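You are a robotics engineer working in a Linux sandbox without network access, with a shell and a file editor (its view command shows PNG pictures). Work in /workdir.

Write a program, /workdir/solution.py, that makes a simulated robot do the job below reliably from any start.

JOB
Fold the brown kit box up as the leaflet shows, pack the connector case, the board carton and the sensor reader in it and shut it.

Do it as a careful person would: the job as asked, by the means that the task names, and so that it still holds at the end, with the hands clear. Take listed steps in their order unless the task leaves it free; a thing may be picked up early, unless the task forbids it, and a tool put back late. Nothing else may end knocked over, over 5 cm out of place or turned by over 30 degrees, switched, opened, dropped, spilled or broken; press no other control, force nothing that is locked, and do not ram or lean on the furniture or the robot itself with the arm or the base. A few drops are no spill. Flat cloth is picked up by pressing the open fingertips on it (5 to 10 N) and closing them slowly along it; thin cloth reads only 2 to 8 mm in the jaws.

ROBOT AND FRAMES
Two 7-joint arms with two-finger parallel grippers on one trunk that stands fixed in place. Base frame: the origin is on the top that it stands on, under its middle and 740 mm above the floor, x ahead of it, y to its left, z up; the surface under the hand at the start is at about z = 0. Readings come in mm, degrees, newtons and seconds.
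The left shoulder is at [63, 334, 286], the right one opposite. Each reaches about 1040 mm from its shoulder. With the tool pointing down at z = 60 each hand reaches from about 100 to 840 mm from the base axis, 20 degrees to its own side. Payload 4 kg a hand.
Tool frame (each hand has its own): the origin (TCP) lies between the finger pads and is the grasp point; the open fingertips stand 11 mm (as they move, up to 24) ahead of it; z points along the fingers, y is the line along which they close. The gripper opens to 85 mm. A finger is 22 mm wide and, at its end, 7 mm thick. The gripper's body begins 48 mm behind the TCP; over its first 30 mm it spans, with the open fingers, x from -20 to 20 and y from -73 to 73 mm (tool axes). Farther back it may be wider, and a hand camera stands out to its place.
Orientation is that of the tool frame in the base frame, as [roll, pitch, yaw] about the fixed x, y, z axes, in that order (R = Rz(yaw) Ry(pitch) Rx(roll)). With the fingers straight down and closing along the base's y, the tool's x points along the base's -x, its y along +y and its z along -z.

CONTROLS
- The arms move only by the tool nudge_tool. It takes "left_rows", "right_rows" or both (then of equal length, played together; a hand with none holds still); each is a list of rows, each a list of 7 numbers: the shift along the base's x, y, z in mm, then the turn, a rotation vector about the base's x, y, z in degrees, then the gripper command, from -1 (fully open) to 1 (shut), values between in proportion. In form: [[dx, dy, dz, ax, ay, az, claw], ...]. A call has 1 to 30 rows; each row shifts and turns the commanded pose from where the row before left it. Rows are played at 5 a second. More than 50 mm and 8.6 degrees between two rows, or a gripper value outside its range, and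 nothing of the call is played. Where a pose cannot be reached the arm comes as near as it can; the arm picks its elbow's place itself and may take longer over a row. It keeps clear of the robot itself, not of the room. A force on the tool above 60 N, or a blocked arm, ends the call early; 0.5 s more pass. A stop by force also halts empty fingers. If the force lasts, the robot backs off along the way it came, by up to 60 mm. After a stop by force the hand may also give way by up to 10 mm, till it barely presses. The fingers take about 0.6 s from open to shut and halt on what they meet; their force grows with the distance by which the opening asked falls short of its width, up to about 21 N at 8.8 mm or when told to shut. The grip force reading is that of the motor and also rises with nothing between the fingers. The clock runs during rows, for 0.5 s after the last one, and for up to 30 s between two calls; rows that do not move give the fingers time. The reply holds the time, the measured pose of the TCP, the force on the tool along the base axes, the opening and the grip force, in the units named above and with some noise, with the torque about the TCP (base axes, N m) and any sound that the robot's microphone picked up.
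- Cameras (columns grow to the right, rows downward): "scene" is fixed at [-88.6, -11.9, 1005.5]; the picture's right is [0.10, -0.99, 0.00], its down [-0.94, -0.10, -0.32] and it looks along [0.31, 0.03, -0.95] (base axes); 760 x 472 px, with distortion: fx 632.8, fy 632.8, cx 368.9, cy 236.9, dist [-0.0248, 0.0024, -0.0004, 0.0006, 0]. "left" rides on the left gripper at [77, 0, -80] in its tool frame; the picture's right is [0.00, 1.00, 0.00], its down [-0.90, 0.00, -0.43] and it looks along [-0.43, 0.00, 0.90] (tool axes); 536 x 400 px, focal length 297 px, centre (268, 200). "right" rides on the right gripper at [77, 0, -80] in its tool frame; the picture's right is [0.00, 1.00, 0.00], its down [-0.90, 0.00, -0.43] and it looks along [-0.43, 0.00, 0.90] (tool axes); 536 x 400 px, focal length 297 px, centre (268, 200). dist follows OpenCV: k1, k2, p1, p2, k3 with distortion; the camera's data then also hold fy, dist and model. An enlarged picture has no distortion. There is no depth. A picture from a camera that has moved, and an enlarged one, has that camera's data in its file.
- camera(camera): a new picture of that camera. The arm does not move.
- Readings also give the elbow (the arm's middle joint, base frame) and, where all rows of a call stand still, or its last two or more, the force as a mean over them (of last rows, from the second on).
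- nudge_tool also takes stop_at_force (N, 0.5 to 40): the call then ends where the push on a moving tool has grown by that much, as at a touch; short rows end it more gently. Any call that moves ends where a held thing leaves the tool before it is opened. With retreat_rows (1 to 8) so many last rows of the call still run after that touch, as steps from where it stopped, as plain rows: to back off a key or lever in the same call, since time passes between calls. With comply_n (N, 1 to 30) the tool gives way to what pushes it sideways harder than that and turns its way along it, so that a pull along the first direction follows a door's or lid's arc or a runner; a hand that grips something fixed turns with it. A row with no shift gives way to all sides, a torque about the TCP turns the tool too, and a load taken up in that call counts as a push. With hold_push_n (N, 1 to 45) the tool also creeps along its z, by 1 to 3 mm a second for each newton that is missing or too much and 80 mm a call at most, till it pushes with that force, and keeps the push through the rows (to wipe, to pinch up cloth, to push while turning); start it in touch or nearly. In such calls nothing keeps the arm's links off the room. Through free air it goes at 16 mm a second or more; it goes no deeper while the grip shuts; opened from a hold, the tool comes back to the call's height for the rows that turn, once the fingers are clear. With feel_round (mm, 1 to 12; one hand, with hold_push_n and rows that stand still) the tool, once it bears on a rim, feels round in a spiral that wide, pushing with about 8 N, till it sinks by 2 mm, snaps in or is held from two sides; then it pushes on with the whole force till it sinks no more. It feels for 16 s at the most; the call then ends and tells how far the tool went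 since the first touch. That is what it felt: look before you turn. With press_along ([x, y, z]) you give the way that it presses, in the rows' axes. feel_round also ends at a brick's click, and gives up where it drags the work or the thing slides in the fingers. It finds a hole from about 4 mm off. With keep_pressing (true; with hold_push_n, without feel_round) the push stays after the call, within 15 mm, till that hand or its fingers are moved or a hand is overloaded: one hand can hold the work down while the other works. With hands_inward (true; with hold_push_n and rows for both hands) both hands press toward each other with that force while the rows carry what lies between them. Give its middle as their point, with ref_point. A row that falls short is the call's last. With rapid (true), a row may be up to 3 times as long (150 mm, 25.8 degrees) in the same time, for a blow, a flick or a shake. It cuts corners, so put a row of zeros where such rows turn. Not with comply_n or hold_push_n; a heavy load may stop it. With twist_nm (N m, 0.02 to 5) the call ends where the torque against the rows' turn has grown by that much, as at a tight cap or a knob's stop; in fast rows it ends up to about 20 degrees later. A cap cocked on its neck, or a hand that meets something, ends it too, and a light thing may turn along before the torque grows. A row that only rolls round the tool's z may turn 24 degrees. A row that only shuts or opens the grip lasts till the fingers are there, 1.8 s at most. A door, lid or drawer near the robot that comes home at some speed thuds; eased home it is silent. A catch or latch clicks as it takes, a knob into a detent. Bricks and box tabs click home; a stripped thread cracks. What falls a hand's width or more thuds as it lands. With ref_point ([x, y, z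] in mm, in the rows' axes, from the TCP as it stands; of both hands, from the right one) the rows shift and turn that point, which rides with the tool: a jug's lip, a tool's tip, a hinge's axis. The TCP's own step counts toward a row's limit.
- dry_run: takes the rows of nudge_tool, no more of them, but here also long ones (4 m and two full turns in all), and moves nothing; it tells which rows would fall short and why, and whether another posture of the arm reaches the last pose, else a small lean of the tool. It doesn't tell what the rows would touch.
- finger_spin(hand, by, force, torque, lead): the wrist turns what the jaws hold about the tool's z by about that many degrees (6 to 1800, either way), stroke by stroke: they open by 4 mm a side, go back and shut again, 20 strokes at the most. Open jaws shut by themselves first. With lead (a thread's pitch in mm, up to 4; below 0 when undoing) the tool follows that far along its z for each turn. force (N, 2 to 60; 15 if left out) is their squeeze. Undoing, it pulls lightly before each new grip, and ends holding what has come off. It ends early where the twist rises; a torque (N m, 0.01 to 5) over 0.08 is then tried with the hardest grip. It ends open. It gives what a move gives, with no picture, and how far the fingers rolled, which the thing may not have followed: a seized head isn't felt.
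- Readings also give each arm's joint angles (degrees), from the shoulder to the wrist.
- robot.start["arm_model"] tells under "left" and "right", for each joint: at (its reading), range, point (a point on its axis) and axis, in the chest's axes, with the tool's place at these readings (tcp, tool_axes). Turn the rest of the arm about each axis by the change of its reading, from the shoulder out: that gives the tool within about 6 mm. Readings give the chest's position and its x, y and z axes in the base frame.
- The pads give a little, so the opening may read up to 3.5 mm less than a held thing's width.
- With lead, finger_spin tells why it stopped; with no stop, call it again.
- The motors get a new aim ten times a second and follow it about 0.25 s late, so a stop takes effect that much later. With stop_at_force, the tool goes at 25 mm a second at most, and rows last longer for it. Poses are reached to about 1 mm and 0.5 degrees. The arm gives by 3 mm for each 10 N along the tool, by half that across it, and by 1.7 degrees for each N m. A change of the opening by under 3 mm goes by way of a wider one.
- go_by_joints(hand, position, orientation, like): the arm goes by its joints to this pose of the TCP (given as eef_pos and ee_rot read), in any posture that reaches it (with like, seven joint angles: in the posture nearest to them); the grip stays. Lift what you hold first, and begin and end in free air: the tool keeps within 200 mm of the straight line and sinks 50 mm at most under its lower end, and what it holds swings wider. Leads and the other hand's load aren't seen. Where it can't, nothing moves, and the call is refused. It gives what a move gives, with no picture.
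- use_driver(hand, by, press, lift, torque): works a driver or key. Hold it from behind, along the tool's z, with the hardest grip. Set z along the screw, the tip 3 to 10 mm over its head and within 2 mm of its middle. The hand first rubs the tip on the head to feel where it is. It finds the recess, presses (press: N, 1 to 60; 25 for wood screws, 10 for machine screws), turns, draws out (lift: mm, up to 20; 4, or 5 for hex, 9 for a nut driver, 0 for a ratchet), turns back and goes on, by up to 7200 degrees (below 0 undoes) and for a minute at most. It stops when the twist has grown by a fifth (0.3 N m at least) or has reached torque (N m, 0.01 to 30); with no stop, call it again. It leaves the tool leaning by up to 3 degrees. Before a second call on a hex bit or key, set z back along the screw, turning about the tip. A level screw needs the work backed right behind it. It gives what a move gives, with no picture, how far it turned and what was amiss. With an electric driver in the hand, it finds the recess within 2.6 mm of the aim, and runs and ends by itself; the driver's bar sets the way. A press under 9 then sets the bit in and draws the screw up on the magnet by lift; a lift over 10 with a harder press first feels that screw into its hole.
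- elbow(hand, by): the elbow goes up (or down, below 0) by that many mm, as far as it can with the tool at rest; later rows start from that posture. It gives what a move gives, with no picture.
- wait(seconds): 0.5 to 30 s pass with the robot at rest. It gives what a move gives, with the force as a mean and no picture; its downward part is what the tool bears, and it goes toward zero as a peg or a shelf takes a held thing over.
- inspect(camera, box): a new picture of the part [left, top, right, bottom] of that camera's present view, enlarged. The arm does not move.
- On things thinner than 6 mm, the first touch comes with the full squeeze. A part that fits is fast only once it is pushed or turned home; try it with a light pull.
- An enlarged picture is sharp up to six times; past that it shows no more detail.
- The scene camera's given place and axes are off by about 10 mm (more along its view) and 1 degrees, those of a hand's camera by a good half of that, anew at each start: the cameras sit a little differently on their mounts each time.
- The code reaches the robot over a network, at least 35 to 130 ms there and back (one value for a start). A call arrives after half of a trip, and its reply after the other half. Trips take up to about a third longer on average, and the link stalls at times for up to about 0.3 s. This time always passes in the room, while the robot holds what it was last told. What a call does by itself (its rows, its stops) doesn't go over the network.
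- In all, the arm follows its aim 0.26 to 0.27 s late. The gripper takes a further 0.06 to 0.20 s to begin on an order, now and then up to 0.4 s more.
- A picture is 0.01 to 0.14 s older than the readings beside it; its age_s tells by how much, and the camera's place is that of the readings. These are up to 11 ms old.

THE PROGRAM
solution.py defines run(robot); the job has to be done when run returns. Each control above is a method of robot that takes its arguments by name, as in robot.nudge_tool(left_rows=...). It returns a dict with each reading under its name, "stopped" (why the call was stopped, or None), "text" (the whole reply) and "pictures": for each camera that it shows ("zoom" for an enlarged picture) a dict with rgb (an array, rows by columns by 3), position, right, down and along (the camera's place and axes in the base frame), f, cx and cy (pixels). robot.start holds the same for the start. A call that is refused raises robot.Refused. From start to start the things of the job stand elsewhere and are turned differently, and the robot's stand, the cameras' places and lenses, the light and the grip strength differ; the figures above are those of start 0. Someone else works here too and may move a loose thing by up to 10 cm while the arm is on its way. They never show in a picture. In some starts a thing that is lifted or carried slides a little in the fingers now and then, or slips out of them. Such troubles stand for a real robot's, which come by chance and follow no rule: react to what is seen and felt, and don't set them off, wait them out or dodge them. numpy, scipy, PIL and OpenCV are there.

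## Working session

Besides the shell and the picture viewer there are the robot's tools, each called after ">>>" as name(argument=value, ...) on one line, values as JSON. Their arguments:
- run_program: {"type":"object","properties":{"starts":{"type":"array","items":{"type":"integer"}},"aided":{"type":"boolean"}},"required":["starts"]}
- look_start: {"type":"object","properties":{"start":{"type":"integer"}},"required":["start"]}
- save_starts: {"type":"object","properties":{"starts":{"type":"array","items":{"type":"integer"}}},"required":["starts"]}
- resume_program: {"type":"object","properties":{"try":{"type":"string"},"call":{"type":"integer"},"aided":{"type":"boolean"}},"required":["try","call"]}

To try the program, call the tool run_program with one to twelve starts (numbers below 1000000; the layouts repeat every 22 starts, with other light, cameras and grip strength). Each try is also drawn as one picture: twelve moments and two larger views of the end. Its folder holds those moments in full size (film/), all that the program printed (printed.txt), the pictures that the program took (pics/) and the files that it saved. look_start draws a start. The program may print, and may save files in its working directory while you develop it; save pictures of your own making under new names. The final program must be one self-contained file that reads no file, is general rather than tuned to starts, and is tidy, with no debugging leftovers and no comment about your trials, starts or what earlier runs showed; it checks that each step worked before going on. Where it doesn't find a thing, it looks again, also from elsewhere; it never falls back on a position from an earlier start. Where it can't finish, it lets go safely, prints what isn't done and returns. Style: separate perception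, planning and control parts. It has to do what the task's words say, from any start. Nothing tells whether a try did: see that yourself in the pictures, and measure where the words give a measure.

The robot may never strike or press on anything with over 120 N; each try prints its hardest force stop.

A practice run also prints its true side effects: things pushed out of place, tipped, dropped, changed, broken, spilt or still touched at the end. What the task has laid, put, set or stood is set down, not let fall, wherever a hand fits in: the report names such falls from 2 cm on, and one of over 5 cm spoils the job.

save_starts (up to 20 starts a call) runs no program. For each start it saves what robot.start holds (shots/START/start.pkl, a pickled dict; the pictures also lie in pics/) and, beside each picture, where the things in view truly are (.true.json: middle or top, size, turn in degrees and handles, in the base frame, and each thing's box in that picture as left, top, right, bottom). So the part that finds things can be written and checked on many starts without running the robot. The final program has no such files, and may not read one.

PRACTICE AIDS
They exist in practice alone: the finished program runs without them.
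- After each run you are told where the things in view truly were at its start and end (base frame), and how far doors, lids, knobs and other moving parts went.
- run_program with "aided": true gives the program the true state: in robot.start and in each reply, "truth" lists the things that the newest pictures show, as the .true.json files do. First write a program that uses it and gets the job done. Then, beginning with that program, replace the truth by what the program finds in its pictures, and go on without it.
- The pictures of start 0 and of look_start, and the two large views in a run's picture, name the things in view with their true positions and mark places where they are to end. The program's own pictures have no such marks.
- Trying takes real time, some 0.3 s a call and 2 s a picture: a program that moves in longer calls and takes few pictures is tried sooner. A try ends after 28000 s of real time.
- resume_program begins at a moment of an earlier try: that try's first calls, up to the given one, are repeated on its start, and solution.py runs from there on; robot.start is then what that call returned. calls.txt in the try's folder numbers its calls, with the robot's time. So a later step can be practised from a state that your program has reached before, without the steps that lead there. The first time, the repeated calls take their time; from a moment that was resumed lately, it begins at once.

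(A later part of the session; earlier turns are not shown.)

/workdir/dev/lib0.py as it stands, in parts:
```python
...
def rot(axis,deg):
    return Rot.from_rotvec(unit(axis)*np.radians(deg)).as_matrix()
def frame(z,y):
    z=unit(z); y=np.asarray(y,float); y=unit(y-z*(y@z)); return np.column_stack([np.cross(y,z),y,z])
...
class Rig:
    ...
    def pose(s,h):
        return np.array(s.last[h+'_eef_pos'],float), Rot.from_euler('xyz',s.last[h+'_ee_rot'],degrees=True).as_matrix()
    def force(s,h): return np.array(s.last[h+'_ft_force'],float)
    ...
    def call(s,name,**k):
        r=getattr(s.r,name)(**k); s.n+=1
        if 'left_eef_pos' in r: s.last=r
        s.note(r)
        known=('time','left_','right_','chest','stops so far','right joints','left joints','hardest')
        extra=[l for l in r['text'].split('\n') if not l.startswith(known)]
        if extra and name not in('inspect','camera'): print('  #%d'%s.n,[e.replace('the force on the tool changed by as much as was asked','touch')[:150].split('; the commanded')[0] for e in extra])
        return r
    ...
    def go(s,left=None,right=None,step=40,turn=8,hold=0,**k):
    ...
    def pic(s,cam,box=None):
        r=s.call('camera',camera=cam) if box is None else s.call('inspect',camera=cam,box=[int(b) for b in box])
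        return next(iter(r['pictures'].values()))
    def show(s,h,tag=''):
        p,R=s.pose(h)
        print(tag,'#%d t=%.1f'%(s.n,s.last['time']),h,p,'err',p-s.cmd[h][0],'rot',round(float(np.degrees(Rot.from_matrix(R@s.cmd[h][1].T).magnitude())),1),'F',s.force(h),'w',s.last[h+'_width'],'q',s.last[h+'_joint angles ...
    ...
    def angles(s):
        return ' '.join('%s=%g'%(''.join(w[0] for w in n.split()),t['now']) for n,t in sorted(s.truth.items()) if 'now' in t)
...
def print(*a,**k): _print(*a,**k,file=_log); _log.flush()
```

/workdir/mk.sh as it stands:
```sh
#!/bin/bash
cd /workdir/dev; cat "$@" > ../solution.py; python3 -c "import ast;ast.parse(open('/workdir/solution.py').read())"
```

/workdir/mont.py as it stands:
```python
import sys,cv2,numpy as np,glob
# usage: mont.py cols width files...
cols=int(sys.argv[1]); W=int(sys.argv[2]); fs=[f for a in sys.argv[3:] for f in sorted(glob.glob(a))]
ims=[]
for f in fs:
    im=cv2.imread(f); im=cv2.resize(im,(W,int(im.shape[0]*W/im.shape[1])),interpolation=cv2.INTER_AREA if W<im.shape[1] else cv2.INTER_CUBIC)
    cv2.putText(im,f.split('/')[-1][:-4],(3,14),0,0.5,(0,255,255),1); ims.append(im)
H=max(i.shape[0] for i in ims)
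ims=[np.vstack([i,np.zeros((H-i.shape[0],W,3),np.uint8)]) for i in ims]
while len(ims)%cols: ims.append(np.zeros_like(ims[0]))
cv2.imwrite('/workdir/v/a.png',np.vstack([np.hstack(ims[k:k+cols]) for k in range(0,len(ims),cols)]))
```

View /workdir/v/a.png

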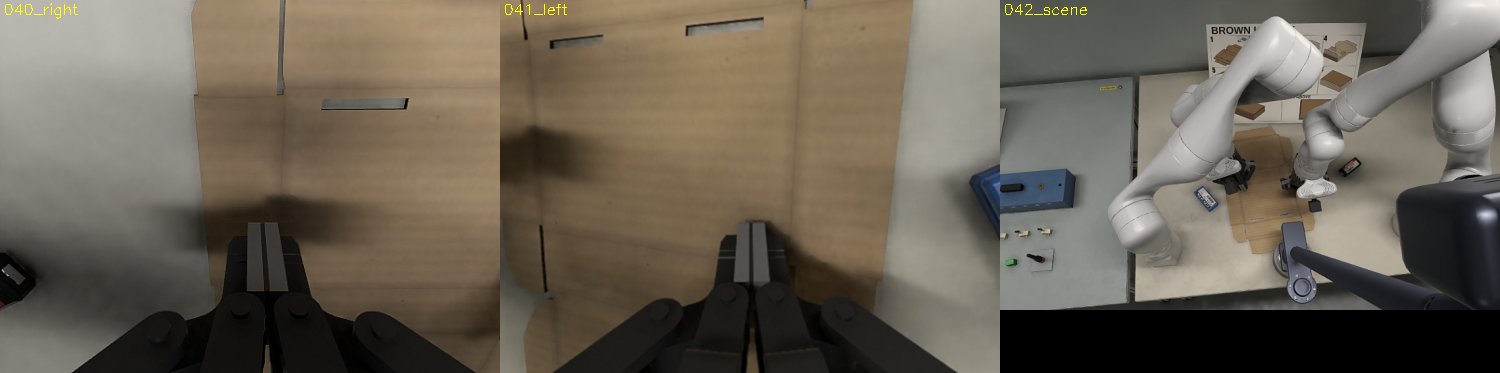

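```bash
cd /workdir/dev; cat >> lib0.py <<'EOF'
def tipz(w): return float(np.interp(w,[0,10,20,30,42,55,65,75,85],[24,24,23.7,23,21.7,19.6,17.3,14.5,11]))
def claw(w): return 1-2*w/85
EOF
cat > e2.py <<'EOF'
def run(robot):
    g=Rig(robot)
    c,B=np.array([168.2,41.2,0]),rot([0,0,1],-86); u,v,z=B.T
    W=lambda a,b,h: c+a*u+b*v+h*z
    RL=rot(-u-v,25)@frame(-z,-u); RR=frame(-z,-u)
    g.go(left=(g.cmd['left'][0]+RL[:,2]*3-z*2,RL),step=1,hold=3); g.show('left')
    g.go(right=(W(126,0,45),RR),hold=1)
    w=42
    RR=rot(v,8)@RR; print(RR[:,2])
    off=np.array([0,-w/2,tipz(w)])   # inner edge of the outer pad
    T=lambda a,h,R: W(a,0,h)-R@off
    g.go(right=(T(122,15,RR),RR,claw(w)),hold=3); g.show('right')
    g.go(right=(T(122,-5,RR),RR),step=1,stop_at_force=3); g.call('wait',seconds=0.5); g.show('right')
    tip=lambda: B.T@(g.pose('right')[0]+g.pose('right')[1]@off-c)
    h0=tip()[2]; print(tip())
    for a in [119,117,116,115,114,113,112]:
        g.go(right=(T(a,h0,RR),RR),step=1,hold=3); print(a,tip(),B.T@g.force('right'),B.T@g.force('left'),g.last['right_width'])
        if (B.T@g.force('right'))[0]>4: break
    g.pic('right'); g.pic('scene')
    r0=a-76.5
    for a in [2,4,6,10,15,20,30,40,50,60]:
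        t=np.radians(a)
        g.go(right=(T(76.5+(r0-a/10)*np.cos(t),h0+(r0-a/10)*np.sin(t),RR),RR),step=2,hold=4); print(a,tip(),B.T@g.force('right'),B.T@g.force('left'),g.truth['right side']['now'])
    g.pic('right'); g.pic('left'); g.pic('scene')
    print(g.angles())
    g.go(right=(g.cmd['right'][0]+u*20+z*20,RR),step=5,hold=4); print(g.angles())
    for i in range(3):
        g.call('wait',seconds=5); print(g.truth['right side']['now'])
EOF
../mk.sh lib0.py e2.py
```

```text
(no output)
```

>>> resume_program(try="008_start8", call=8, aided=true)

```text
start 8: the program ran to its end; ended at 71 s after 30 calls; force stops 0; side effects: kit box is still touched; picture: runs/010_start8/film.png
truly, at the start (base frame, mm): brown kit box middle [168.0, 41.0, 2.0], turned -86.0 degrees; connector case middle [187.0, 213.0, 9.0], turned -55.0 degrees; brown kit box inside top [170.0, 41.0, 3.0], turned -86.0 degrees; board carton middle [329.0, 258.0, 9.0], turned 63.0 degrees; sensor reader middle [242.0, -207.0, 9.0], turned -148.0 degrees; box leaflet middle [504.0, -36.0, 133.0], turned -95.0 degrees; brown kit box right lid wing middle [324.0, -34.0, 2.0], turned to 0.0 degrees (shut 90.0, open 0.0); brown kit box lid flap middle [381.0, 57.0, 2.0], turned to 0.0 degrees (shut 90.0, open 0.0); brown kit box lid middle [315.0, 52.0, 2.0], turned to -0.0 degrees (shut 90.0, open 0.0); brown kit box right back ear middle [251.0, -49.0, 2.0], turned to 0.0 degrees (shut 90.0, open 0.0); brown kit box back wall middle [244.0, 47.0, 2.0], turned to -0.0 degrees (shut 90.0, open 0.0); brown kit box left lid wing middle [311.0, 138.0, 2.0], turned to 0.0 degrees (shut 90.0, open 0.0); brown kit box right side middle [175.0, -55.0, 2.0], turned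 to 0.0 degrees (shut 90.0, open 0.0); hub hood middle [245.0, 725.0, 40.0], turned -90.0 degrees; brown kit box left back ear middle [236.0, 142.0, 2.0], turned to 0.0 degrees (shut 90.0, open 0.0)
truly, at the end (base frame, mm): brown kit box middle [169.0, 53.0, 2.0], turned -87.0 degrees; connector case middle [187.0, 213.0, 9.0], turned -55.0 degrees; brown kit box inside top [170.0, 53.0, 3.0], turned -87.0 degrees; sensor reader middle [242.0, -207.0, 9.0], turned -148.0 degrees; brown kit box left back ear middle [240.0, 152.0, 2.0], turned to 0.8 degrees (shut 90.0, open 0.0); brown kit box left side middle [164.0, 149.0, 2.0], turned to 0.7 degrees (shut 90.0, open 0.0); brown kit box back wall middle [245.0, 56.0, 2.0], turned to 0.0 degrees (shut 90.0, open 0.0); brown kit box right side middle [173.0, -43.0, 2.0], turned to 0.4 degrees (shut 90.0, open 0.0); brown kit box right back ear middle [248.0, -39.0, 2.0], turned to 0.0 degrees (shut 90.0, open 0.0); brown kit box right front ear middle [96.0, -46.0, 2.0], turned to -0.0 degrees (shut 90.0, open 0.0); brown kit box left lid wing middle [314.0, 146.0, 2.0], turned to 0.6 degrees (shut 90.0, open 0.0); brown kit box lid middle [316.0, 60.0, 2.0], turned to 0.1 degrees (shut 90.0, open 0.0); brown kit box left front ear middle [87.0, 145.0, 2.0], turned to -0.0 degrees (shut 90.0, open 0.0); brown kit box front wall middle [92.0, 50.0, 2.0], turned to -0.0 degrees (shut 90.0, open 0.0); brown kit box wall top middle [70.0, 49.0, 2.0], turned to -0.0 degrees (shut 90.0, open 0.0); brown kit box right lid wing middle [322.0, -26.0, 2.0], turned to -0.0 degrees (shut 90.0, open 0.0)
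truly, parts that move: brown kit box right lid wing turns from 90 (shut) to 0 (open) degrees: 0 at the start, 0 to 0 on the way, -0 at the end; brown kit box lid flap turns from 90 (shut) to 0 (open) degrees: 0 at the start, 0 to 0 on the way, -0 at the end; brown kit box lid turns from 90 (shut) to 0 (open) degrees: -0 at the start, -0 to 0.1 on the way, 0.1 at the end; brown kit box right back ear turns from 90 (shut) to 0 (open) degrees: 0 at the start, 0 to 0.1 on the way, 0 at the end; brown kit box back wall turns from 90 (shut) to 0 (open) degrees: -0 at the start, -0 to 1.6 on the way, 0 at the end; brown kit box left lid wing turns from 90 (shut) to 0 (open) degrees: 0 at the start, 0 to 0.6 on the way, 0.6 at the end; brown kit box right side turns from 90 (shut) to 0 (open) degrees: 0 at the start, 0 to 15.5 on the way, 0.4 at the end; brown kit box left back ear turns from 90 (shut) to 0 (open) degrees: 0 at the start, 0 to 0.8 on the way, 0.8 at the end
```

```bash
cd /workdir; d=$(ls -d runs/* | tail -1); cut -c1-260 $d/log.txt; python3 mont.py 3 500 $(ls $d/pics/*.png | tail -3)
```

```text
 #1 t=17.1 left [213.  111.3  27.5] err [0.9 1.1 3.7] rot 0.3 F [ 0.7  2.5 12.4] w 0.0 q [63.7, 48.2, 53.9, 142.1, -78.7, 61.9, -126.4] el [206.6, 49.4, 562.4]
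[-0.   0.1 -1. ]
 #3 t=19.4 right [174.2 -62.9  39. ] err [-1.3 -0.1 -0.4] rot 0.4 F [ 0.1  0.  -0.4] w 41.7 q [53.5, 29.3, -11.4, 141.7, 30.4, 3.0, 91.0] el [188.2, -169.0, 654.5]
  #4 ['stopped in row 15 (right hand): touch']
 #5 t=24.1 right [175.3 -63.2  25.7] err [0.1 0.1 0. ] rot 0.0 F [-0.5  0.   1.2] w 41.7 q [56.7, 31.8, -7.0, 142.2, 31.0, -0.8, 90.9] el [184.4, -146.4, 646.4]
[122.4  -0.1   1.3]
119 [118.2   0.7   1.4] [-0.4  1.1  0. ] [-0.8 -0.2  2.2] 41.7
117 [115.7   0.1   1.2] [-0.  -0.5  0.3] [ 0.1 -0.2  2.7] 41.7
116 [115.4   0.1   1.2] [ 2.3 -0.5  0.7] [-0.5  0.   3. ] 42.0
115 [115.    0.    1.2] [ 3.3 -0.4  0.5] [-0.6 -0.4  2.7] 42.0
114 [114.3   0.3   1.3] [ 2.4 -1.3  0.2] [-2.1 -0.4  3.6] 42.6
113 [113.9   0.4   1.2] [ 5.4 -1.9  0.6] [-2.4  1.   4.2] 42.6
2 [113.5   0.1   1.7] [ 4.2 -1.7 -1.1] [-1.4 -0.1  2.8] 0.6
4 [113.4  -0.2   3.8] [ 2.9  0.1 -0.2] [-1.2 -0.2  3.4] 1.6
6 [113.3   0.    5. ] [ 4.4 -1.1 -1.3] [-3.3  0.1  2.8] 1.7
10 [112.2  -0.6   6.5] [ 4.1 -1.4  0.1] [-2.   0.8  4.9] 2.2
15 [112.2  -0.3   8.8] [ 4.8 -1.1 -0.8] [-2.8 -0.3  4.8] 2.6
20 [110.7  -1.   11.4] [ 5.3 -2.1  0.4] [-2.8  0.4  4.1] 3.9
30 [109.2  -1.5  16.9] [ 7.  -1.4 -0.2] [-3.6  0.9  5.6] 5.8
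40 [105.7  -1.7  21.2] [ 9.3 -2.1 -0.1] [-4.8  1.7  7.3] 9.1
50 [102.6  -2.5  25.3] [10.6 -2.9 -0.8] [-5.7  0.6  8.1] 12.4
60 [98.5 -3.2 26.4] [10.1 -3.6  0.3] [-5.4  1.4  9.1] 15.4
bw=1.5 fw=-0 iw=-0 lbe=0.3 lfe=-0 ls=4.6 l=0 lf=-0 rbe=0.1 rfe=-0 rlw=-0 rs=15.5 wt=-0
bw=0.1 fw=-0 iw=-0 lbe=0.8 lfe=-0 ls=0.7 l=0.1 lf=-0 rbe=0 rfe=-0 rlw=-0 rs=0.4 wt=-0
0.4
0.4
0.4
```

View /workdir/v/a.png

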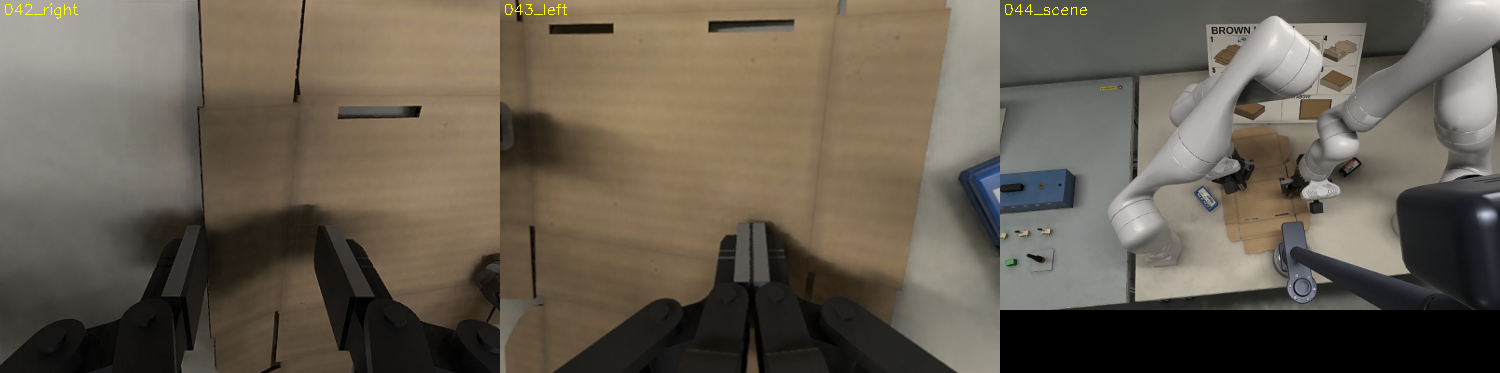

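```bash
cd /workdir/dev; cat > e2.py <<'EOF'
def run(robot):
    g=Rig(robot)
    c,B=np.array([168.2,41.2,0]),rot([0,0,1],-86); u,v,z=B.T
    W=lambda a,b,h: c+a*u+b*v+h*z
    RL=rot(-u-v,25)@frame(-z,-u); RR=frame(-z,-u)
    p=g.cmd['left'][0]
    g.go(left=(p+z*10,RL),right=(W(126,0,45),RR))
    g.go(left=(p+z*10+u*30-v*5,RL),hold=1)
    g.go(left=(p-z*6.5+u*30-v*5,RL),step=2,hold=3); g.show('left')
    w=30
    RR=rot(v,8)@RR
    off=np.array([0,-w/2,tipz(w)])
    T=lambda a,h,R: W(a,-15,h)-R@off
    g.go(right=(T(122,10,RR),RR,claw(w)),hold=3)
    g.go(right=(T(122,1.6,RR),RR,claw(w)),step=2,hold=3)
    tip=lambda: B.T@(g.pose('right')[0]+g.pose('right')[1]@off-c)
    h0=1.6
    for a in [116,114,113,112]:
        g.go(right=(T(a,h0,RR),RR),step=1,hold=3); print(a,tip(),B.T@g.force('right'),B.T@g.force('left'),g.last['right_width'])
        if (B.T@g.force('right'))[0]>4: break
    r0=a-76.5
    def arc(a,r):
        t=np.radians(a)
        g.go(right=(T(76.5+r*np.cos(t),h0+r*np.sin(t),RR),RR),step=2,hold=8); F=B.T@g.force('right'); th=np.radians(g.truth['right side']['now'])
        print(a,tip(),F,B.T@g.force('left'),g.truth['right side']['now'],'M',round(39*(F[0]*np.sin(th)-F[2]*np.cos(th))), g.truth['brown kit box']['tilt'])
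    for a in [4,8,12,16,20,25,30,40,50]: arc(a,r0-a/10)
    g.pic('right'); g.pic('left'); g.pic('scene')
    p=g.cmd['right'][0].copy()
    for d in [5,10,15,20]:
        g.go(right=(p-u*d,RR),step=2,hold=8); print(d,tip(),B.T@g.force('right'),g.truth['right side']['now'])
    g.pic('right'); g.pic('left'); g.pic('scene')
    print(g.angles())
    for d in [15,10,5,0,-5,-10,-20]:
        g.go(right=(p-u*d,RR),step=2,hold=8); print(d,tip(),B.T@g.force('right'),g.truth['right side']['now'])
    for i in range(3):
        g.call('wait',seconds=5); print(g.truth['right side']['now'])
EOF
../mk.sh lib0.py e2.py
```

```text
(no output)
```

>>> resume_program(try="008_start8", call=8, aided=true)

```text
start 8: the program ran to its end; ended at 100 s after 37 calls; force stops 0; side effects: kit box is still touched; picture: runs/011_start8/film.png
truly, at the start (base frame, mm): brown kit box middle [168.0, 41.0, 2.0], turned -86.0 degrees; connector case middle [187.0, 213.0, 9.0], turned -55.0 degrees; brown kit box inside top [170.0, 41.0, 3.0], turned -86.0 degrees; board carton middle [329.0, 258.0, 9.0], turned 63.0 degrees; sensor reader middle [242.0, -207.0, 9.0], turned -148.0 degrees; box leaflet middle [504.0, -36.0, 133.0], turned -95.0 degrees; brown kit box right lid wing middle [324.0, -34.0, 2.0], turned to 0.0 degrees (shut 90.0, open 0.0); brown kit box lid flap middle [381.0, 57.0, 2.0], turned to 0.0 degrees (shut 90.0, open 0.0); brown kit box lid middle [315.0, 52.0, 2.0], turned to -0.0 degrees (shut 90.0, open 0.0); brown kit box right back ear middle [251.0, -49.0, 2.0], turned to 0.0 degrees (shut 90.0, open 0.0); brown kit box back wall middle [244.0, 47.0, 2.0], turned to -0.0 degrees (shut 90.0, open 0.0); brown kit box left lid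 wing middle [311.0, 138.0, 2.0], turned to 0.0 degrees (shut 90.0, open 0.0); brown kit box right side middle [175.0, -55.0, 2.0], turned to 0.0 degrees (shut 90.0, open 0.0); hub hood middle [245.0, 725.0, 40.0], turned -90.0 degrees; brown kit box left back ear middle [236.0, 142.0, 2.0], turned to 0.0 degrees (shut 90.0, open 0.0)
truly, at the end (base frame, mm): brown kit box middle [168.0, 41.0, 2.0], turned -86.0 degrees; connector case middle [187.0, 213.0, 9.0], turned -55.0 degrees; brown kit box inside top [170.0, 41.0, 3.0], turned -86.0 degrees; sensor reader middle [242.0, -207.0, 9.0], turned -148.0 degrees; brown kit box right side middle [174.0, -55.0, 2.0], turned to 0.0 degrees (shut 90.0, open 0.0); brown kit box back wall middle [244.0, 46.0, 2.0], turned to 0.1 degrees (shut 90.0, open 0.0); brown kit box left back ear middle [237.0, 142.0, 2.0], turned to 0.2 degrees (shut 90.0, open 0.0); brown kit box left side middle [162.0, 137.0, 2.0], turned to 0.2 degrees (shut 90.0, open 0.0); brown kit box right front ear middle [97.0, -59.0, 2.0], turned to -0.0 degrees (shut 90.0, open 0.0); brown kit box right back ear middle [249.0, -50.0, 2.0], turned to 0.1 degrees (shut 90.0, open 0.0); brown kit box lid middle [315.0, 51.0, 2.0], turned to -0.1 degrees (shut 90.0, open 0.0); brown kit box left lid wing middle [312.0, 137.0, 2.0], turned to -0.0 degrees (shut 90.0, open 0.0); brown kit box front wall middle [92.0, 36.0, 2.0], turned to -0.0 degrees (shut 90.0, open 0.0); brown kit box left front ear middle [85.0, 132.0, 2.0], turned to -0.0 degrees (shut 90.0, open 0.0); brown kit box wall top middle [69.0, 35.0, 2.0], turned to -0.0 degrees (shut 90.0, open 0.0); brown kit box inner wall middle [47.0, 33.0, 2.0], turned to -0.0 degrees (shut 90.0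, open 0.0)
truly, parts that move: brown kit box right lid wing turns from 90 (shut) to 0 (open) degrees: 0 at the start, 0 to 0 on the way, -0 at the end; brown kit box lid flap turns from 90 (shut) to 0 (open) degrees: 0 at the start, 0 to 0 on the way, 0 at the end; brown kit box lid turns from 90 (shut) to 0 (open) degrees: -0 at the start, -0.1 to -0 on the way, -0.1 at the end; brown kit box right back ear turns from 90 (shut) to 0 (open) degrees: 0 at the start, 0 to 0.1 on the way, 0.1 at the end; brown kit box back wall turns from 90 (shut) to 0 (open) degrees: -0 at the start, -0 to 0.2 on the way, 0.1 at the end; brown kit box left lid wing turns from 90 (shut) to 0 (open) degrees: 0 at the start, 0 to 0 on the way, -0 at the end; brown kit box right side turns from 90 (shut) to 0 (open) degrees: 0 at the start, 0 to 8.7 on the way, 0 at the end; brown kit box left back ear turns from 90 (shut) to 0 (open) degrees: 0 at the start, 0 to 0.2 on the way, 0.2 at the end
```

```bash
cd /workdir; d=$(ls -d runs/* | tail -1); cut -c1-260 $d/log.txt; python3 mont.py 3 500 $(ls $d/pics/*.png | tail -3)
```

```text
 #3 t=19.6 left [210.3  81.3  27.8] err [0.3 0.4 5.8] rot 0.4 F [-0.8  1.6 13.9] w 0.0 q [68.3, 47.7, 52.1, 139.8, -80.4, 61.4, -132.6] el [182.7, 43.2, 565.7]
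116 [116.  -14.1   1.2] [ 1.6  0.2 -0.5] [-2.2 -0.3 13.5] 29.7
114 [115.2 -14.1   1.5] [ 1.6 -1.1  0.4] [-1.9 -1.  13.4] 30.5
113 [114.9 -14.    1.4] [ 4.4 -0.7  1.3] [-1.3 -1.2 13.8] 30.5
4 [114.4 -14.3   1.9] [ 6.1 -1.1  0. ] [-2.4 -0.6 14.1] 0.7 M 3 0
8 [114.3 -14.6   4.9] [ 3.8 -0.1 -0.7] [-2.  -0.6 14. ] 4.9 M 40 0
12 [113.6 -15.6   7.3] [ 4.   0.1 -2.2] [-2.3 -1.  14.6] 8.7 M 109 0
16 [110.1 -14.1  10.7] [ 0.7  0.2 -0.2] [-3.5 -0.9 14.4] 0.0 M 8 0
20 [107.9 -14.8  12.2] [-0.1  0.3  0. ] [-2.1 -2.  13.7] 0.0 M 0 0
25 [107.2 -14.3  14.5] [-0.7 -1.5  0.3] [-1.3 -0.  14.1] 0.0 M -12 0
30 [104.5 -14.8  16.9] [ 0.5 -0.5  0.5] [-2.2 -0.9 13.5] 0.0 M -19 0
40 [100.6 -14.7  22.1] [0.4 0.2 0.2] [-2.2 -1.  14.5] 0.0 M -8 0
50 [ 95.3 -14.5  26. ] [0.2 0.1 0.3] [-2.6 -0.9 14.3] 0.0 M -12 0
5 [ 91.6 -15.4  26.1] [-0.4 -0.3  0.3] 0.0
10 [ 86.7 -15.5  25.3] [-0.2  0.7  0.4] 0.0
15 [ 81.  -14.8  25.1] [-0.5 -0.1  0.1] 0.0
20 [ 75.9 -14.5  25.1] [ 0.7 -0.4  0.5] 0.0
bw=0.2 fw=-0 iw=-0 lbe=0.2 lfe=-0 ls=0.2 l=-0.1 rbe=0.1 rfe=-0 rlw=-0 rs=0 wt=-0
15 [ 81.4 -14.8  26. ] [ 0.3 -0.5  0.2] 0.0
10 [ 86.2 -14.3  25.3] [-0.1  0.3 -0.2] 0.0
5 [ 91.  -13.7  25.3] [0.  0.  0.4] 0.0
0 [ 96.1 -13.7  25.3] [ 0.2  0.5 -0.3] 0.0
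-5 [102.6 -14.3  24.8] [-0.3  0.  -0.6] 0.0
-10 [106.6 -15.2  24.6] [-0.5 -0.3 -0.4] 0.0
-20 [117.5 -15.1  25.7] [-0.8  0.4 -0.5] 0.0
0.0
0.0
0.0
```

View /workdir/v/a.png

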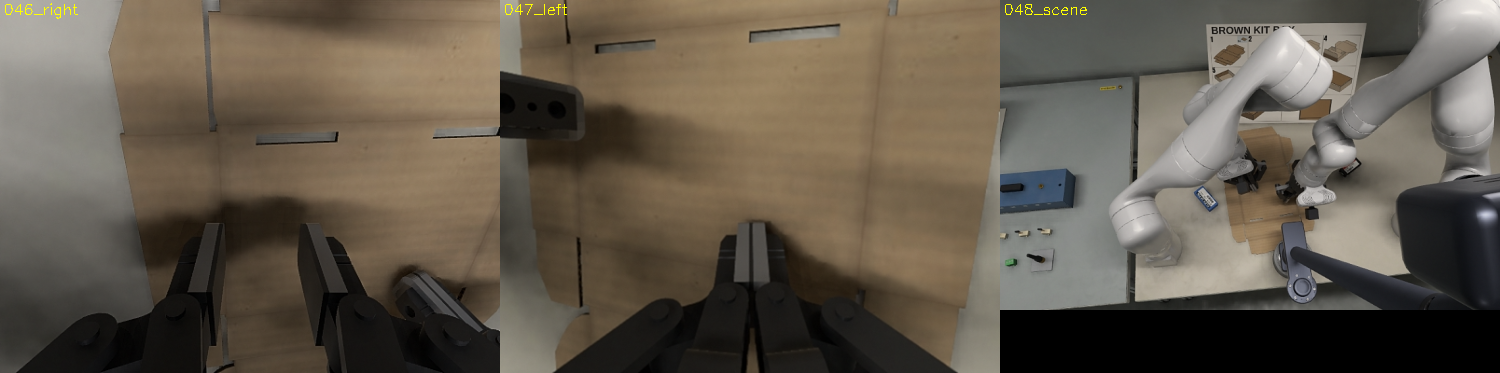

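```bash
cd /workdir/dev; cat > e2.py <<'EOF'
def run(robot):
    g=Rig(robot)
    c,B=np.array([168.2,41.2,0]),rot([0,0,1],-86); u,v,z=B.T
    W=lambda a,b,h: c+a*u+b*v+h*z
    RL=rot(-u-v,25)@frame(-z,-u); RR=frame(-z,-u)
    p=g.cmd['left'][0]
    g.go(left=(p+z*10,RL),right=(W(126,0,45),RR))
    g.go(left=(p+z*10+u*30-v*5,RL),hold=1)
    g.go(left=(p-z*9+u*30-v*5,RL),step=2,hold=3); g.show('left')
    w=30
    RR=rot(v,2)@RR
    off=np.array([0,-w/2,tipz(w)])
    T=lambda a,h,R: W(a,5,h)-R@off
    g.go(right=(T(122,10,RR),RR,claw(w)),hold=3)
    h0=0.3
    g.go(right=(T(122,h0,RR),RR,claw(w)),step=2,hold=3)
    tip=lambda: B.T@(g.pose('right')[0]+g.pose('right')[1]@off-c)
    for a in [116,113,111]:
        g.go(right=(T(a,h0,RR),RR),step=1,hold=3); print(a,tip(),B.T@g.force('right'),B.T@g.force('left'),g.last['right_width'])
    r0=a-76.5
    def arc(a,r,n=4):
        t=np.radians(a)
        g.go(right=(T(76.5+r*np.cos(t),h0+r*np.sin(t),RR),RR),step=3,hold=n); F=B.T@g.force('right'); th=np.radians(g.truth['right side']['now'])
        print(a,tip(),F,B.T@g.force('left'),g.truth['right side']['now'],'M',round(39*(F[0]*np.sin(th)-F[2]*np.cos(th))), g.truth['brown kit box']['tilt'])
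    for a in [8,16,24,32,40,50,60]: arc(a,r0)
    g.pic('right'); g.pic('left'); g.pic('scene')
    p=g.cmd['right'][0].copy()
    for d in [5,10,15,20]:
        g.go(right=(p-u*d,RR),step=2,hold=8); print(d,tip(),B.T@g.force('right'),g.truth['right side']['now'])
    g.pic('right'); g.pic('left'); g.pic('scene')
    print(g.angles())
    for d in [15,10,5,0,-5,-10,-20]:
        g.go(right=(p-u*d,RR),step=2,hold=8); print(d,tip(),B.T@g.force('right'),g.truth['right side']['now'])
    for i in range(3):
        g.call('wait',seconds=5); print(g.truth['right side']['now'])
EOF
../mk.sh lib0.py e2.py
```

```text
(no output)
```

>>> resume_program(try="008_start8", call=8, aided=true)

```text
start 8: the program ran to its end; ended at 90 s after 35 calls; force stops 0; side effects: kit box is still touched; picture: runs/012_start8/film.png
truly, at the start (base frame, mm): brown kit box middle [168.0, 41.0, 2.0], turned -86.0 degrees; connector case middle [187.0, 213.0, 9.0], turned -55.0 degrees; brown kit box inside top [170.0, 41.0, 3.0], turned -86.0 degrees; board carton middle [329.0, 258.0, 9.0], turned 63.0 degrees; sensor reader middle [242.0, -207.0, 9.0], turned -148.0 degrees; box leaflet middle [504.0, -36.0, 133.0], turned -95.0 degrees; brown kit box right lid wing middle [324.0, -34.0, 2.0], turned to 0.0 degrees (shut 90.0, open 0.0); brown kit box lid flap middle [381.0, 57.0, 2.0], turned to 0.0 degrees (shut 90.0, open 0.0); brown kit box lid middle [315.0, 52.0, 2.0], turned to -0.0 degrees (shut 90.0, open 0.0); brown kit box right back ear middle [251.0, -49.0, 2.0], turned to 0.0 degrees (shut 90.0, open 0.0); brown kit box back wall middle [244.0, 47.0, 2.0], turned to -0.0 degrees (shut 90.0, open 0.0); brown kit box left lid wing middle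 [311.0, 138.0, 2.0], turned to 0.0 degrees (shut 90.0, open 0.0); brown kit box right side middle [175.0, -55.0, 2.0], turned to 0.0 degrees (shut 90.0, open 0.0); hub hood middle [245.0, 725.0, 40.0], turned -90.0 degrees; brown kit box left back ear middle [236.0, 142.0, 2.0], turned to 0.0 degrees (shut 90.0, open 0.0)
truly, at the end (base frame, mm): brown kit box middle [169.0, 41.0, 2.0], turned -86.0 degrees; connector case middle [187.0, 213.0, 9.0], turned -55.0 degrees; brown kit box inside top [170.0, 42.0, 3.0], turned -86.0 degrees; sensor reader middle [242.0, -207.0, 9.0], turned -148.0 degrees; brown kit box right side middle [176.0, -55.0, 2.0], turned to 1.1 degrees (shut 90.0, open 0.0); brown kit box back wall middle [245.0, 47.0, 2.0], turned to 0.0 degrees (shut 90.0, open 0.0); brown kit box left back ear middle [237.0, 142.0, 2.0], turned to 0.2 degrees (shut 90.0, open 0.0); brown kit box left side middle [162.0, 137.0, 2.0], turned to 0.2 degrees (shut 90.0, open 0.0); brown kit box right back ear middle [251.0, -49.0, 2.0], turned to 0.1 degrees (shut 90.0, open 0.0); brown kit box right front ear middle [98.0, -60.0, 2.0], turned to -0.0 degrees (shut 90.0, open 0.0); brown kit box lid middle [316.0, 52.0, 2.0], turned to -0.0 degrees (shut 90.0, open 0.0); brown kit box front wall middle [93.0, 36.0, 2.0], turned to -0.0 degrees (shut 90.0, open 0.0); brown kit box left front ear middle [84.0, 131.0, 2.0], turned to -0.0 degrees (shut 90.0, open 0.0); brown kit box wall top middle [70.0, 34.0, 2.0], turned to -0.0 degrees (shut 90.0, open 0.0); brown kit box right lid wing middle [324.0, -34.0, 2.0], turned to -0.0 degrees (shut 90.0, open 0.0); brown kit box inner wall middle [47.0, 33.0, 2.0], turned to -0.0 degrees (shut 90.0, open 0.0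)
truly, parts that move: brown kit box right lid wing turns from 90 (shut) to 0 (open) degrees: 0 at the start, 0 to 0 on the way, -0 at the end; brown kit box lid flap turns from 90 (shut) to 0 (open) degrees: 0 at the start, 0 to 0 on the way, 0 at the end; brown kit box lid turns from 90 (shut) to 0 (open) degrees: -0 at the start, -0 to -0 on the way, -0 at the end; brown kit box right back ear turns from 90 (shut) to 0 (open) degrees: 0 at the start, 0 to 0.1 on the way, 0.1 at the end; brown kit box back wall turns from 90 (shut) to 0 (open) degrees: -0 at the start, -0 to 0.2 on the way, 0 at the end; brown kit box left lid wing turns from 90 (shut) to 0 (open) degrees: 0 at the start, 0 to 0 on the way, 0 at the end; brown kit box right side turns from 90 (shut) to 0 (open) degrees: 0 at the start, 0 to 1.2 on the way, 1.1 at the end; brown kit box left back ear turns from 90 (shut) to 0 (open) degrees: 0 at the start, 0 to 0.2 on the way, 0.2 at the end
```

```bash
cd /workdir; d=$(ls -d runs/* | tail -1); cut -c1-260 $d/log.txt
```

```text
 #3 t=19.8 left [209.6  81.1  27.6] err [-0.4  0.2  8.1] rot 0.6 F [-4.4  3.3 23.3] w 0.0 q [68.0, 47.9, 51.9, 139.7, -80.3, 61.7, -132.5] el [184.7, 43.2, 564.7]
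116 [117.3   4.9   1.3] [ 1.9 -0.5  3.3] [-5.  -4.5 23.2] 30.4
113 [115.8   5.2   1.3] [ 3.9 -0.1  4.4] [-4.9 -3.6 23.2] 30.9
111 [115.5   5.3   1.2] [7.  1.6 4.2] [-3.6 -3.5 22.9] 31.3
  #9 ['stopped in row 4 (right hand): the held thing left the tool']
8 [114.8   5.5   3.3] [-1.4  0.1  0.1] [-1.2 -0.6  3.6] 1.2 M -5 0
16 [109.8   4.9   9. ] [-0.1  0.9 -0.6] [-0.6 -0.1  3.8] 1.1 M 23 0
24 [109.1   4.4  14.4] [-0.3  0.   0.9] [-0.2 -0.6  2.9] 1.1 M -35 0
32 [106.5   4.6  18.8] [ 0.8 -0.8 -0.1] [-1.2 -0.4  4.1] 1.1 M 5 0
40 [102.6   4.2  22. ] [0.7 1.2 0.4] [-1.6  1.   2.6] 1.1 M -15 0
50 [99.1  4.8 25.9] [-0.4 -0.3 -0.4] [-0.2  0.2  2.6] 1.1 M 15 0
60 [93.3  5.  29.7] [ 1.  -0.2  0. ] [-0.6  0.1  3.8] 1.1 M 1 0
5 [88.7  5.  31. ] [ 0.2 -0.2  0. ] 1.1
10 [82.8  5.5 30.8] [ 0.1 -0.4 -0.1] 1.1
15 [78.8  4.1 30.8] [-0.6  1.5 -0.5] 1.1
20 [73.9  3.7 29.6] [-0.5  0.2 -0.5] 1.1
bw=0 fw=-0 iw=-0 lbe=0.2 lfe=-0 llw=0 ls=0.2 l=-0 rbe=0.1 rfe=-0 rlw=-0 rs=1.1 wt=-0
15 [79.   4.  29.7] [ 0.1 -0.  -0.4] 1.1
10 [83.4  4.6 29.4] [-0.2  0.1 -0.7] 1.1
5 [89.8  4.5 30.5] [-0.4  0.6  0. ] 1.1
0 [94.2  5.3 29.5] [-0.3 -0.5 -0.1] 1.1
-5 [98.8  5.5 29.8] [-0.3 -0.2  0.1] 1.1
-10 [104.3   5.3  29.5] [0.3 0.2 0.9] 1.1
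-20 [114.3   4.2  30.2] [0.  0.6 0.3] 1.1
1.1
1.1
1.1
```

```bash
cd /workdir/dev; sed -i 's/    w=30/    w=55/; s/rot(v,2)@RR/rot(v,5)@RR/; s/h0=0.3/h0=1.0/' e2.py; ../mk.sh lib0.py e2.py
```

```text
(no output)
```

>>> resume_program(try="008_start8", call=8, aided=true)

```text
start 8: the program ran to its end; ended at 90 s after 35 calls; force stops 0; side effects: kit box is still touched; picture: runs/013_start8/film.png
truly, at the start (base frame, mm): brown kit box middle [168.0, 41.0, 2.0], turned -86.0 degrees; connector case middle [187.0, 213.0, 9.0], turned -55.0 degrees; brown kit box inside top [170.0, 41.0, 3.0], turned -86.0 degrees; board carton middle [329.0, 258.0, 9.0], turned 63.0 degrees; sensor reader middle [242.0, -207.0, 9.0], turned -148.0 degrees; box leaflet middle [504.0, -36.0, 133.0], turned -95.0 degrees; brown kit box right lid wing middle [324.0, -34.0, 2.0], turned to 0.0 degrees (shut 90.0, open 0.0); brown kit box lid flap middle [381.0, 57.0, 2.0], turned to 0.0 degrees (shut 90.0, open 0.0); brown kit box lid middle [315.0, 52.0, 2.0], turned to -0.0 degrees (shut 90.0, open 0.0); brown kit box right back ear middle [251.0, -49.0, 2.0], turned to 0.0 degrees (shut 90.0, open 0.0); brown kit box back wall middle [244.0, 47.0, 2.0], turned to -0.0 degrees (shut 90.0, open 0.0); brown kit box left lid wing middle [311.0, 138.0, 2.0], turned to 0.0 degrees (shut 90.0, open 0.0); brown kit box right side middle [175.0, -55.0, 2.0], turned to 0.0 degrees (shut 90.0, open 0.0); hub hood middle [245.0, 725.0, 40.0], turned -90.0 degrees; brown kit box left back ear middle [236.0, 142.0, 2.0], turned to 0.0 degrees (shut 90.0, open 0.0)
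truly, at the end (base frame, mm): brown kit box middle [169.0, 41.0, 2.0], turned -86.0 degrees; connector case middle [187.0, 213.0, 9.0], turned -55.0 degrees; brown kit box inside top [170.0, 41.0, 3.0], turned -86.0 degrees; sensor reader middle [242.0, -207.0, 9.0], turned -148.0 degrees; brown kit box right side middle [175.0, -55.0, 2.0], turned to 0.1 degrees (shut 90.0, open 0.0); brown kit box back wall middle [245.0, 46.0, 2.0], turned to 0.2 degrees (shut 90.0, open 0.0); brown kit box left back ear middle [237.0, 141.0, 2.0], turned to 0.2 degrees (shut 90.0, open 0.0); brown kit box left side middle [162.0, 136.0, 2.0], turned to 0.2 degrees (shut 90.0, open 0.0); brown kit box right back ear middle [251.0, -50.0, 2.0], turned to 0.1 degrees (shut 90.0, open 0.0); brown kit box right front ear middle [98.0, -61.0, 2.0], turned to -0.0 degrees (shut 90.0, open 0.0); brown kit box lid middle [316.0, 51.0, 2.0], turned to -0.1 degrees (shut 90.0, open 0.0); brown kit box left lid wing middle [312.0, 137.0, 2.0], turned to -0.0 degrees (shut 90.0, open 0.0); brown kit box front wall middle [93.0, 35.0, 2.0], turned to -0.0 degrees (shut 90.0, open 0.0); brown kit box left front ear middle [85.0, 131.0, 2.0], turned to -0.0 degrees (shut 90.0, open 0.0); brown kit box wall top middle [70.0, 34.0, 2.0], turned to -0.0 degrees (shut 90.0, open 0.0); brown kit box right lid wing middle [324.0, -35.0, 2.0], turned to -0.0 degrees (shut 90.0, open 0.0)
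truly, parts that move: brown kit box right lid wing turns from 90 (shut) to 0 (open) degrees: 0 at the start, 0 to 0 on the way, -0 at the end; brown kit box lid flap turns from 90 (shut) to 0 (open) degrees: 0 at the start, 0 to 0 on the way, 0 at the end; brown kit box lid turns from 90 (shut) to 0 (open) degrees: -0 at the start, -0.1 to -0 on the way, -0.1 at the end; brown kit box right back ear turns from 90 (shut) to 0 (open) degrees: 0 at the start, 0 to 0.1 on the way, 0.1 at the end; brown kit box back wall turns from 90 (shut) to 0 (open) degrees: -0 at the start, -0 to 0.2 on the way, 0.2 at the end; brown kit box left lid wing turns from 90 (shut) to 0 (open) degrees: 0 at the start, 0 to 0 on the way, -0 at the end; brown kit box right side turns from 90 (shut) to 0 (open) degrees: 0 at the start, 0 to 11.4 on the way, 0.1 at the end; brown kit box left back ear turns from 90 (shut) to 0 (open) degrees: 0 at the start, 0 to 0.2 on the way, 0.2 at the end
```

```bash
cd /workdir; d=$(ls -d runs/* | tail -1); cut -c1-260 $d/log.txt
```

```text
 #3 t=19.8 left [210.3  81.3  27.6] err [0.3 0.4 8.1] rot 0.5 F [-2.8  3.3 23. ] w 0.0 q [68.0, 47.8, 51.9, 139.8, -80.4, 61.6, -132.4] el [184.7, 43.2, 565.7]
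116 [116.1   5.5   0.7] [ 0.9 -0.5  0. ] [-3.8 -2.6 23. ] 55.3
113 [115.    5.7   0.8] [ 2.7 -0.7  0.2] [-4.  -2.2 23.6] 55.4
111 [114.7   5.8   0.8] [5.6 2.1 1.7] [-4.2 -2.2 22.3] 56.0
8 [114.3   5.7   4.1] [ 5.3  0.  -1.1] [-4.  -2.4 22.6] 4.9 M 60 0
16 [113.8   5.5   8.5] [ 5.   2.1 -2. ] [-3.8 -1.7 22.9] 11.4 M 115 0
24 [108.4   5.   14.6] [-0.   1.1 -0.1] [-3.4 -3.1 23. ] 0.0 M 4 0
32 [106.1   5.1  18.3] [ 0.4 -0.3 -0.9] [-3.8 -2.2 21.8] 0.0 M 35 0
40 [101.6   4.8  21.9] [ 0.5 -0.   1.1] [-4.  -1.2 22.7] 0.1 M -43 0
50 [98.5  5.3 26.8] [-0.5 -0.6  0.2] [-3.5 -3.1 21. ] 0.1 M -8 0
60 [92.7  4.9 30.4] [-0.3  0.   0.5] [-2.5 -1.7 21.9] 0.1 M -20 0
5 [88.5  4.5 30.5] [ 0.3  0.8 -0.2] 0.1
10 [82.7  5.8 30.4] [ 0.4 -0.4 -0.1] 0.1
15 [78.2  4.5 31.4] [-1.5 -0.3  0.7] 0.1
20 [73.6  3.7 29.9] [-0.2 -0.4  0.5] 0.1
bw=0.2 fw=-0 iw=-0 lbe=0.2 lfe=-0 ls=0.2 l=-0 rbe=0.1 rfe=-0 rlw=-0 rs=0.1 wt=-0
15 [78.6  4.6 30. ] [ 0.1  0.9 -0.1] 0.1
10 [83.6  4.9 30. ] [-0.1  0.3  0.2] 0.1
5 [88.6  4.7 30.8] [-0.6  0.4  0.4] 0.1
0 [93.1  5.3 29.6] [ 0.5 -0.   0.3] 0.1
-5 [99.   5.5 30.1] [0.2 0.1 0.3] 0.1
-10 [103.6   5.5  29.7] [ 0.3  0.4 -0.3] 0.1
-20 [113.7   4.6  30.4] [-0.3 -0.4 -0.5] 0.1
0.1
0.1
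0.1
```

```bash
cd /workdir/dev; sed -i 's/for a in \[116,113,111\]/for a in [116,111,106]/; s/for a in \[8,16,24,32,40,50,60\]: arc(a,r0)/for a in [8,16,24,32,40,50,60]: arc(a,r0+a*0.05)/' e2.py
python3 - <<'EOF'
s=open('e2.py').read()
s=s.replace("g.go(right=(T(76.5+r*np.cos(t),h0+r*np.sin(t),RR),RR),step=3,hold=n)","g.go(right=(T(76.5+r*np.cos(t),h0+(r+4)*np.sin(t),RR),RR),step=3,hold=n)")
open('e2.py','w').write(s)
EOF
../mk.sh lib0.py e2.py
```

```text
(no output)
```

>>> resume_program(try="008_start8", call=8, aided=true)

```text
start 8: the program ran to its end; ended at 91 s after 35 calls; force stops 0; side effects: kit box is still touched; picture: runs/014_start8/film.png
truly, at the start (base frame, mm): brown kit box middle [168.0, 41.0, 2.0], turned -86.0 degrees; connector case middle [187.0, 213.0, 9.0], turned -55.0 degrees; brown kit box inside top [170.0, 41.0, 3.0], turned -86.0 degrees; board carton middle [329.0, 258.0, 9.0], turned 63.0 degrees; sensor reader middle [242.0, -207.0, 9.0], turned -148.0 degrees; box leaflet middle [504.0, -36.0, 133.0], turned -95.0 degrees; brown kit box right lid wing middle [324.0, -34.0, 2.0], turned to 0.0 degrees (shut 90.0, open 0.0); brown kit box lid flap middle [381.0, 57.0, 2.0], turned to 0.0 degrees (shut 90.0, open 0.0); brown kit box lid middle [315.0, 52.0, 2.0], turned to -0.0 degrees (shut 90.0, open 0.0); brown kit box right back ear middle [251.0, -49.0, 2.0], turned to 0.0 degrees (shut 90.0, open 0.0); brown kit box back wall middle [244.0, 47.0, 2.0], turned to -0.0 degrees (shut 90.0, open 0.0); brown kit box left lid wing middle [311.0, 138.0, 2.0], turned to 0.0 degrees (shut 90.0, open 0.0); brown kit box right side middle [175.0, -55.0, 2.0], turned to 0.0 degrees (shut 90.0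, open 0.0); hub hood middle [245.0, 725.0, 40.0], turned -90.0 degrees; brown kit box left back ear middle [236.0, 142.0, 2.0], turned to 0.0 degrees (shut 90.0, open 0.0)
truly, at the end (base frame, mm): brown kit box middle [168.0, 41.0, 1.0], turned -87.0 degrees; connector case middle [187.0, 213.0, 9.0], turned -55.0 degrees; brown kit box inside top [170.0, 42.0, 3.0], turned -87.0 degrees; sensor reader middle [242.0, -207.0, 9.0], turned -148.0 degrees; brown kit box right side middle [174.0, -47.0, 17.0], turned to 51.2 degrees (shut 90.0, open 0.0); brown kit box back wall middle [245.0, 46.0, 2.0], turned to 0.3 degrees (shut 90.0, open 0.0); brown kit box left back ear middle [238.0, 142.0, 2.0], turned to 0.2 degrees (shut 90.0, open 0.0); brown kit box left side middle [163.0, 137.0, 2.0], turned to 0.2 degrees (shut 90.0, open 0.0); brown kit box right back ear middle [249.0, -42.0, 17.0], turned to 0.1 degrees (shut 90.0, open 0.0); brown kit box right front ear middle [97.0, -52.0, 17.0], turned to -0.0 degrees (shut 90.0, open 0.0); brown kit box lid middle [315.0, 50.0, 2.0], turned to -0.1 degrees (shut 90.0, open 0.0); brown kit box left lid wing middle [313.0, 136.0, 2.0], turned to -0.0 degrees (shut 90.0, open 0.0); brown kit box front wall middle [92.0, 37.0, 2.0], turned to -0.0 degrees (shut 90.0, open 0.0); brown kit box left front ear middle [85.0, 132.0, 2.0], turned to -0.0 degrees (shut 90.0, open 0.0); brown kit box wall top middle [70.0, 35.0, 2.0], turned to -0.0 degrees (shut 90.0, open 0.0); brown kit box right lid wing middle [323.0, -35.0, 2.0], turned to -0.0 degrees (shut 90.0, open 0.0)
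truly, parts that move: brown kit box right lid wing turns from 90 (shut) to 0 (open) degrees: 0 at the start, 0 to 0 on the way, -0 at the end; brown kit box lid flap turns from 90 (shut) to 0 (open) degrees: 0 at the start, 0 to 0 on the way, 0 at the end; brown kit box lid turns from 90 (shut) to 0 (open) degrees: -0 at the start, -0.1 to -0 on the way, -0.1 at the end; brown kit box right back ear turns from 90 (shut) to 0 (open) degrees: 0 at the start, 0 to 0.1 on the way, 0.1 at the end; brown kit box back wall turns from 90 (shut) to 0 (open) degrees: -0 at the start, -0 to 0.3 on the way, 0.3 at the end; brown kit box left lid wing turns from 90 (shut) to 0 (open) degrees: 0 at the start, 0 to 0 on the way, -0 at the end; brown kit box right side turns from 90 (shut) to 0 (open) degrees: 0 at the start, 0 to 94.2 on the way, 51.2 at the end; brown kit box left back ear turns from 90 (shut) to 0 (open) degrees: 0 at the start, 0 to 0.2 on the way, 0.2 at the end
```

```bash
cd /workdir; d=$(ls -d runs/* | tail -1); cut -c1-260 $d/log.txt
```

```text
 #3 t=19.8 left [210.3  81.3  27.6] err [0.3 0.4 8.1] rot 0.5 F [-2.8  3.3 23. ] w 0.0 q [68.0, 47.8, 51.9, 139.8, -80.4, 61.6, -132.4] el [184.7, 43.2, 565.7]
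116 [116.9   5.5   0.9] [-0.1 -0.7 -0.3] [-4.7 -3.  22.9] 55.3
111 [114.5   5.6   0.7] [4.9 1.4 1.2] [-3.1 -2.5 22.5] 55.9
106 [113.9   5.3   0.6] [12.4  1.   1.5] [-3.4 -3.  22.7] 57.2
8 [113.4   5.1   3.8] [10.4 -0.8  0.1] [-4.4 -2.4 22.7] 4.8 M 30 0
16 [112.8   4.5   8.5] [ 9.5  0.8 -1.3] [-4.6 -2.3 23.1] 11.7 M 125 0
24 [111.    4.4  13.6] [ 7.9  0.3 -1.8] [-3.8 -2.6 23. ] 19.6 M 170 0
32 [109.    4.   18.5] [ 7.8  0.2 -0.2] [-4.2 -2.6 22.7] 27.6 M 148 0
40 [106.1   4.   22. ] [9.9 1.8 2.3] [-4.3 -2.5 23.1] 34.1 M 141 0
50 [102.5   4.1  27.3] [ 6.5 -1.9  2.6] [-3.8 -3.  22.3] 43.8 M 102 0
60 [96.5  4.2 32.1] [ 6.6 -1.2  3.9] [-4.  -1.9 22.2] 54.9 M 124 0
5 [92.4  4.2 34.7] [ 9.7 -0.3  9.3] 61.6
10 [86.7  4.3 37. ] [ 9.1 -2.  13.2] 71.1
15 [78.7  4.2 33. ] [ 3.  -1.1  1.4] 86.1
20 [74.   4.4 31.9] [3.  0.6 1.4] 94.2
bw=0.3 fw=-0 iw=-0 lbe=0.2 lfe=-0 ls=0.2 l=-0 rbe=0.1 rfe=-0 rlw=-0 rs=94.2 wt=-0
15 [77.5  4.4 31.7] [2.4 0.  0.4] 87.8
10 [82.1  4.9 31.3] [ 2.2 -0.9 -1. ] 80.8
5 [87.1  4.3 32.1] [ 0.7  1.  -0.4] 73.8
0 [92.6  5.  31.6] [ 1.3  1.4 -0.5] 65.5
-5 [97.8  5.2 31.9] [ 0.9  0.1 -1.2] 57.3
-10 [102.3   5.4  31.7] [0.  0.6 0.3] 51.2
-20 [112.8   4.6  32.6] [-0.7 -0.1  0.1] 51.2
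51.2
51.2
51.2
```

```bash
cd /workdir/dev; cat > e3.py <<'EOF'
def run(robot):
    g=Rig(robot)
    c,B=np.array([168.2,41.2,0]),rot([0,0,1],-86.5); u,v,z=B.T
    W=lambda a,b,h: c+a*u+b*v+h*z
    RL=rot(-u-v,25)@frame(-z,-u); RR=rot(v,0)@frame(-z,-u)
    p=g.cmd['left'][0]
    g.go(left=(p+z*10,RL),right=(g.cmd['right'][0]+z*30,RR))
    g.go(left=(p+z*10-u*30,RL),right=(W(125,-20,70),RR,1),hold=1)
    g.go(left=(p-z*7-u*30,RL),step=3,hold=3); g.show('left')
    T=lambda a,h: W(a,-20,h+24)
    A=lambda: g.truth['right side']['now']
    g.go(right=(T(125,18),RR),hold=2)
    def P(a):
        t=np.radians(a); r=30
        return T(76.5+r*np.cos(t)+7*np.sin(t),1.5+r*np.sin(t)-2*np.cos(t)-3)
    for top,dw in [(90,0),(90,20),(110,0),(110,0),(110,20),(125,0),(140,0),(140,20),(155,0),(170,0)]:
        g.go(right=[(P(a),RR) for a in range(60,top+1,5)],step=10,hold=6); a1=A(); F=B.T@g.force('right')
        if dw: g.call('wait',seconds=dw)
        F2=B.T@g.force('right'); a2=A()
        g.go(right=[(P(a),RR) for a in range(top,44,-10)],step=10,hold=3)
        print(top,dw,a1,a2,F,F2,'rest',A())
    g.call('wait',seconds=30); print(A())
    g.pic('right'); g.pic('left')
EOF
../mk.sh lib0.py e3.py
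```

```text
(no output)
```

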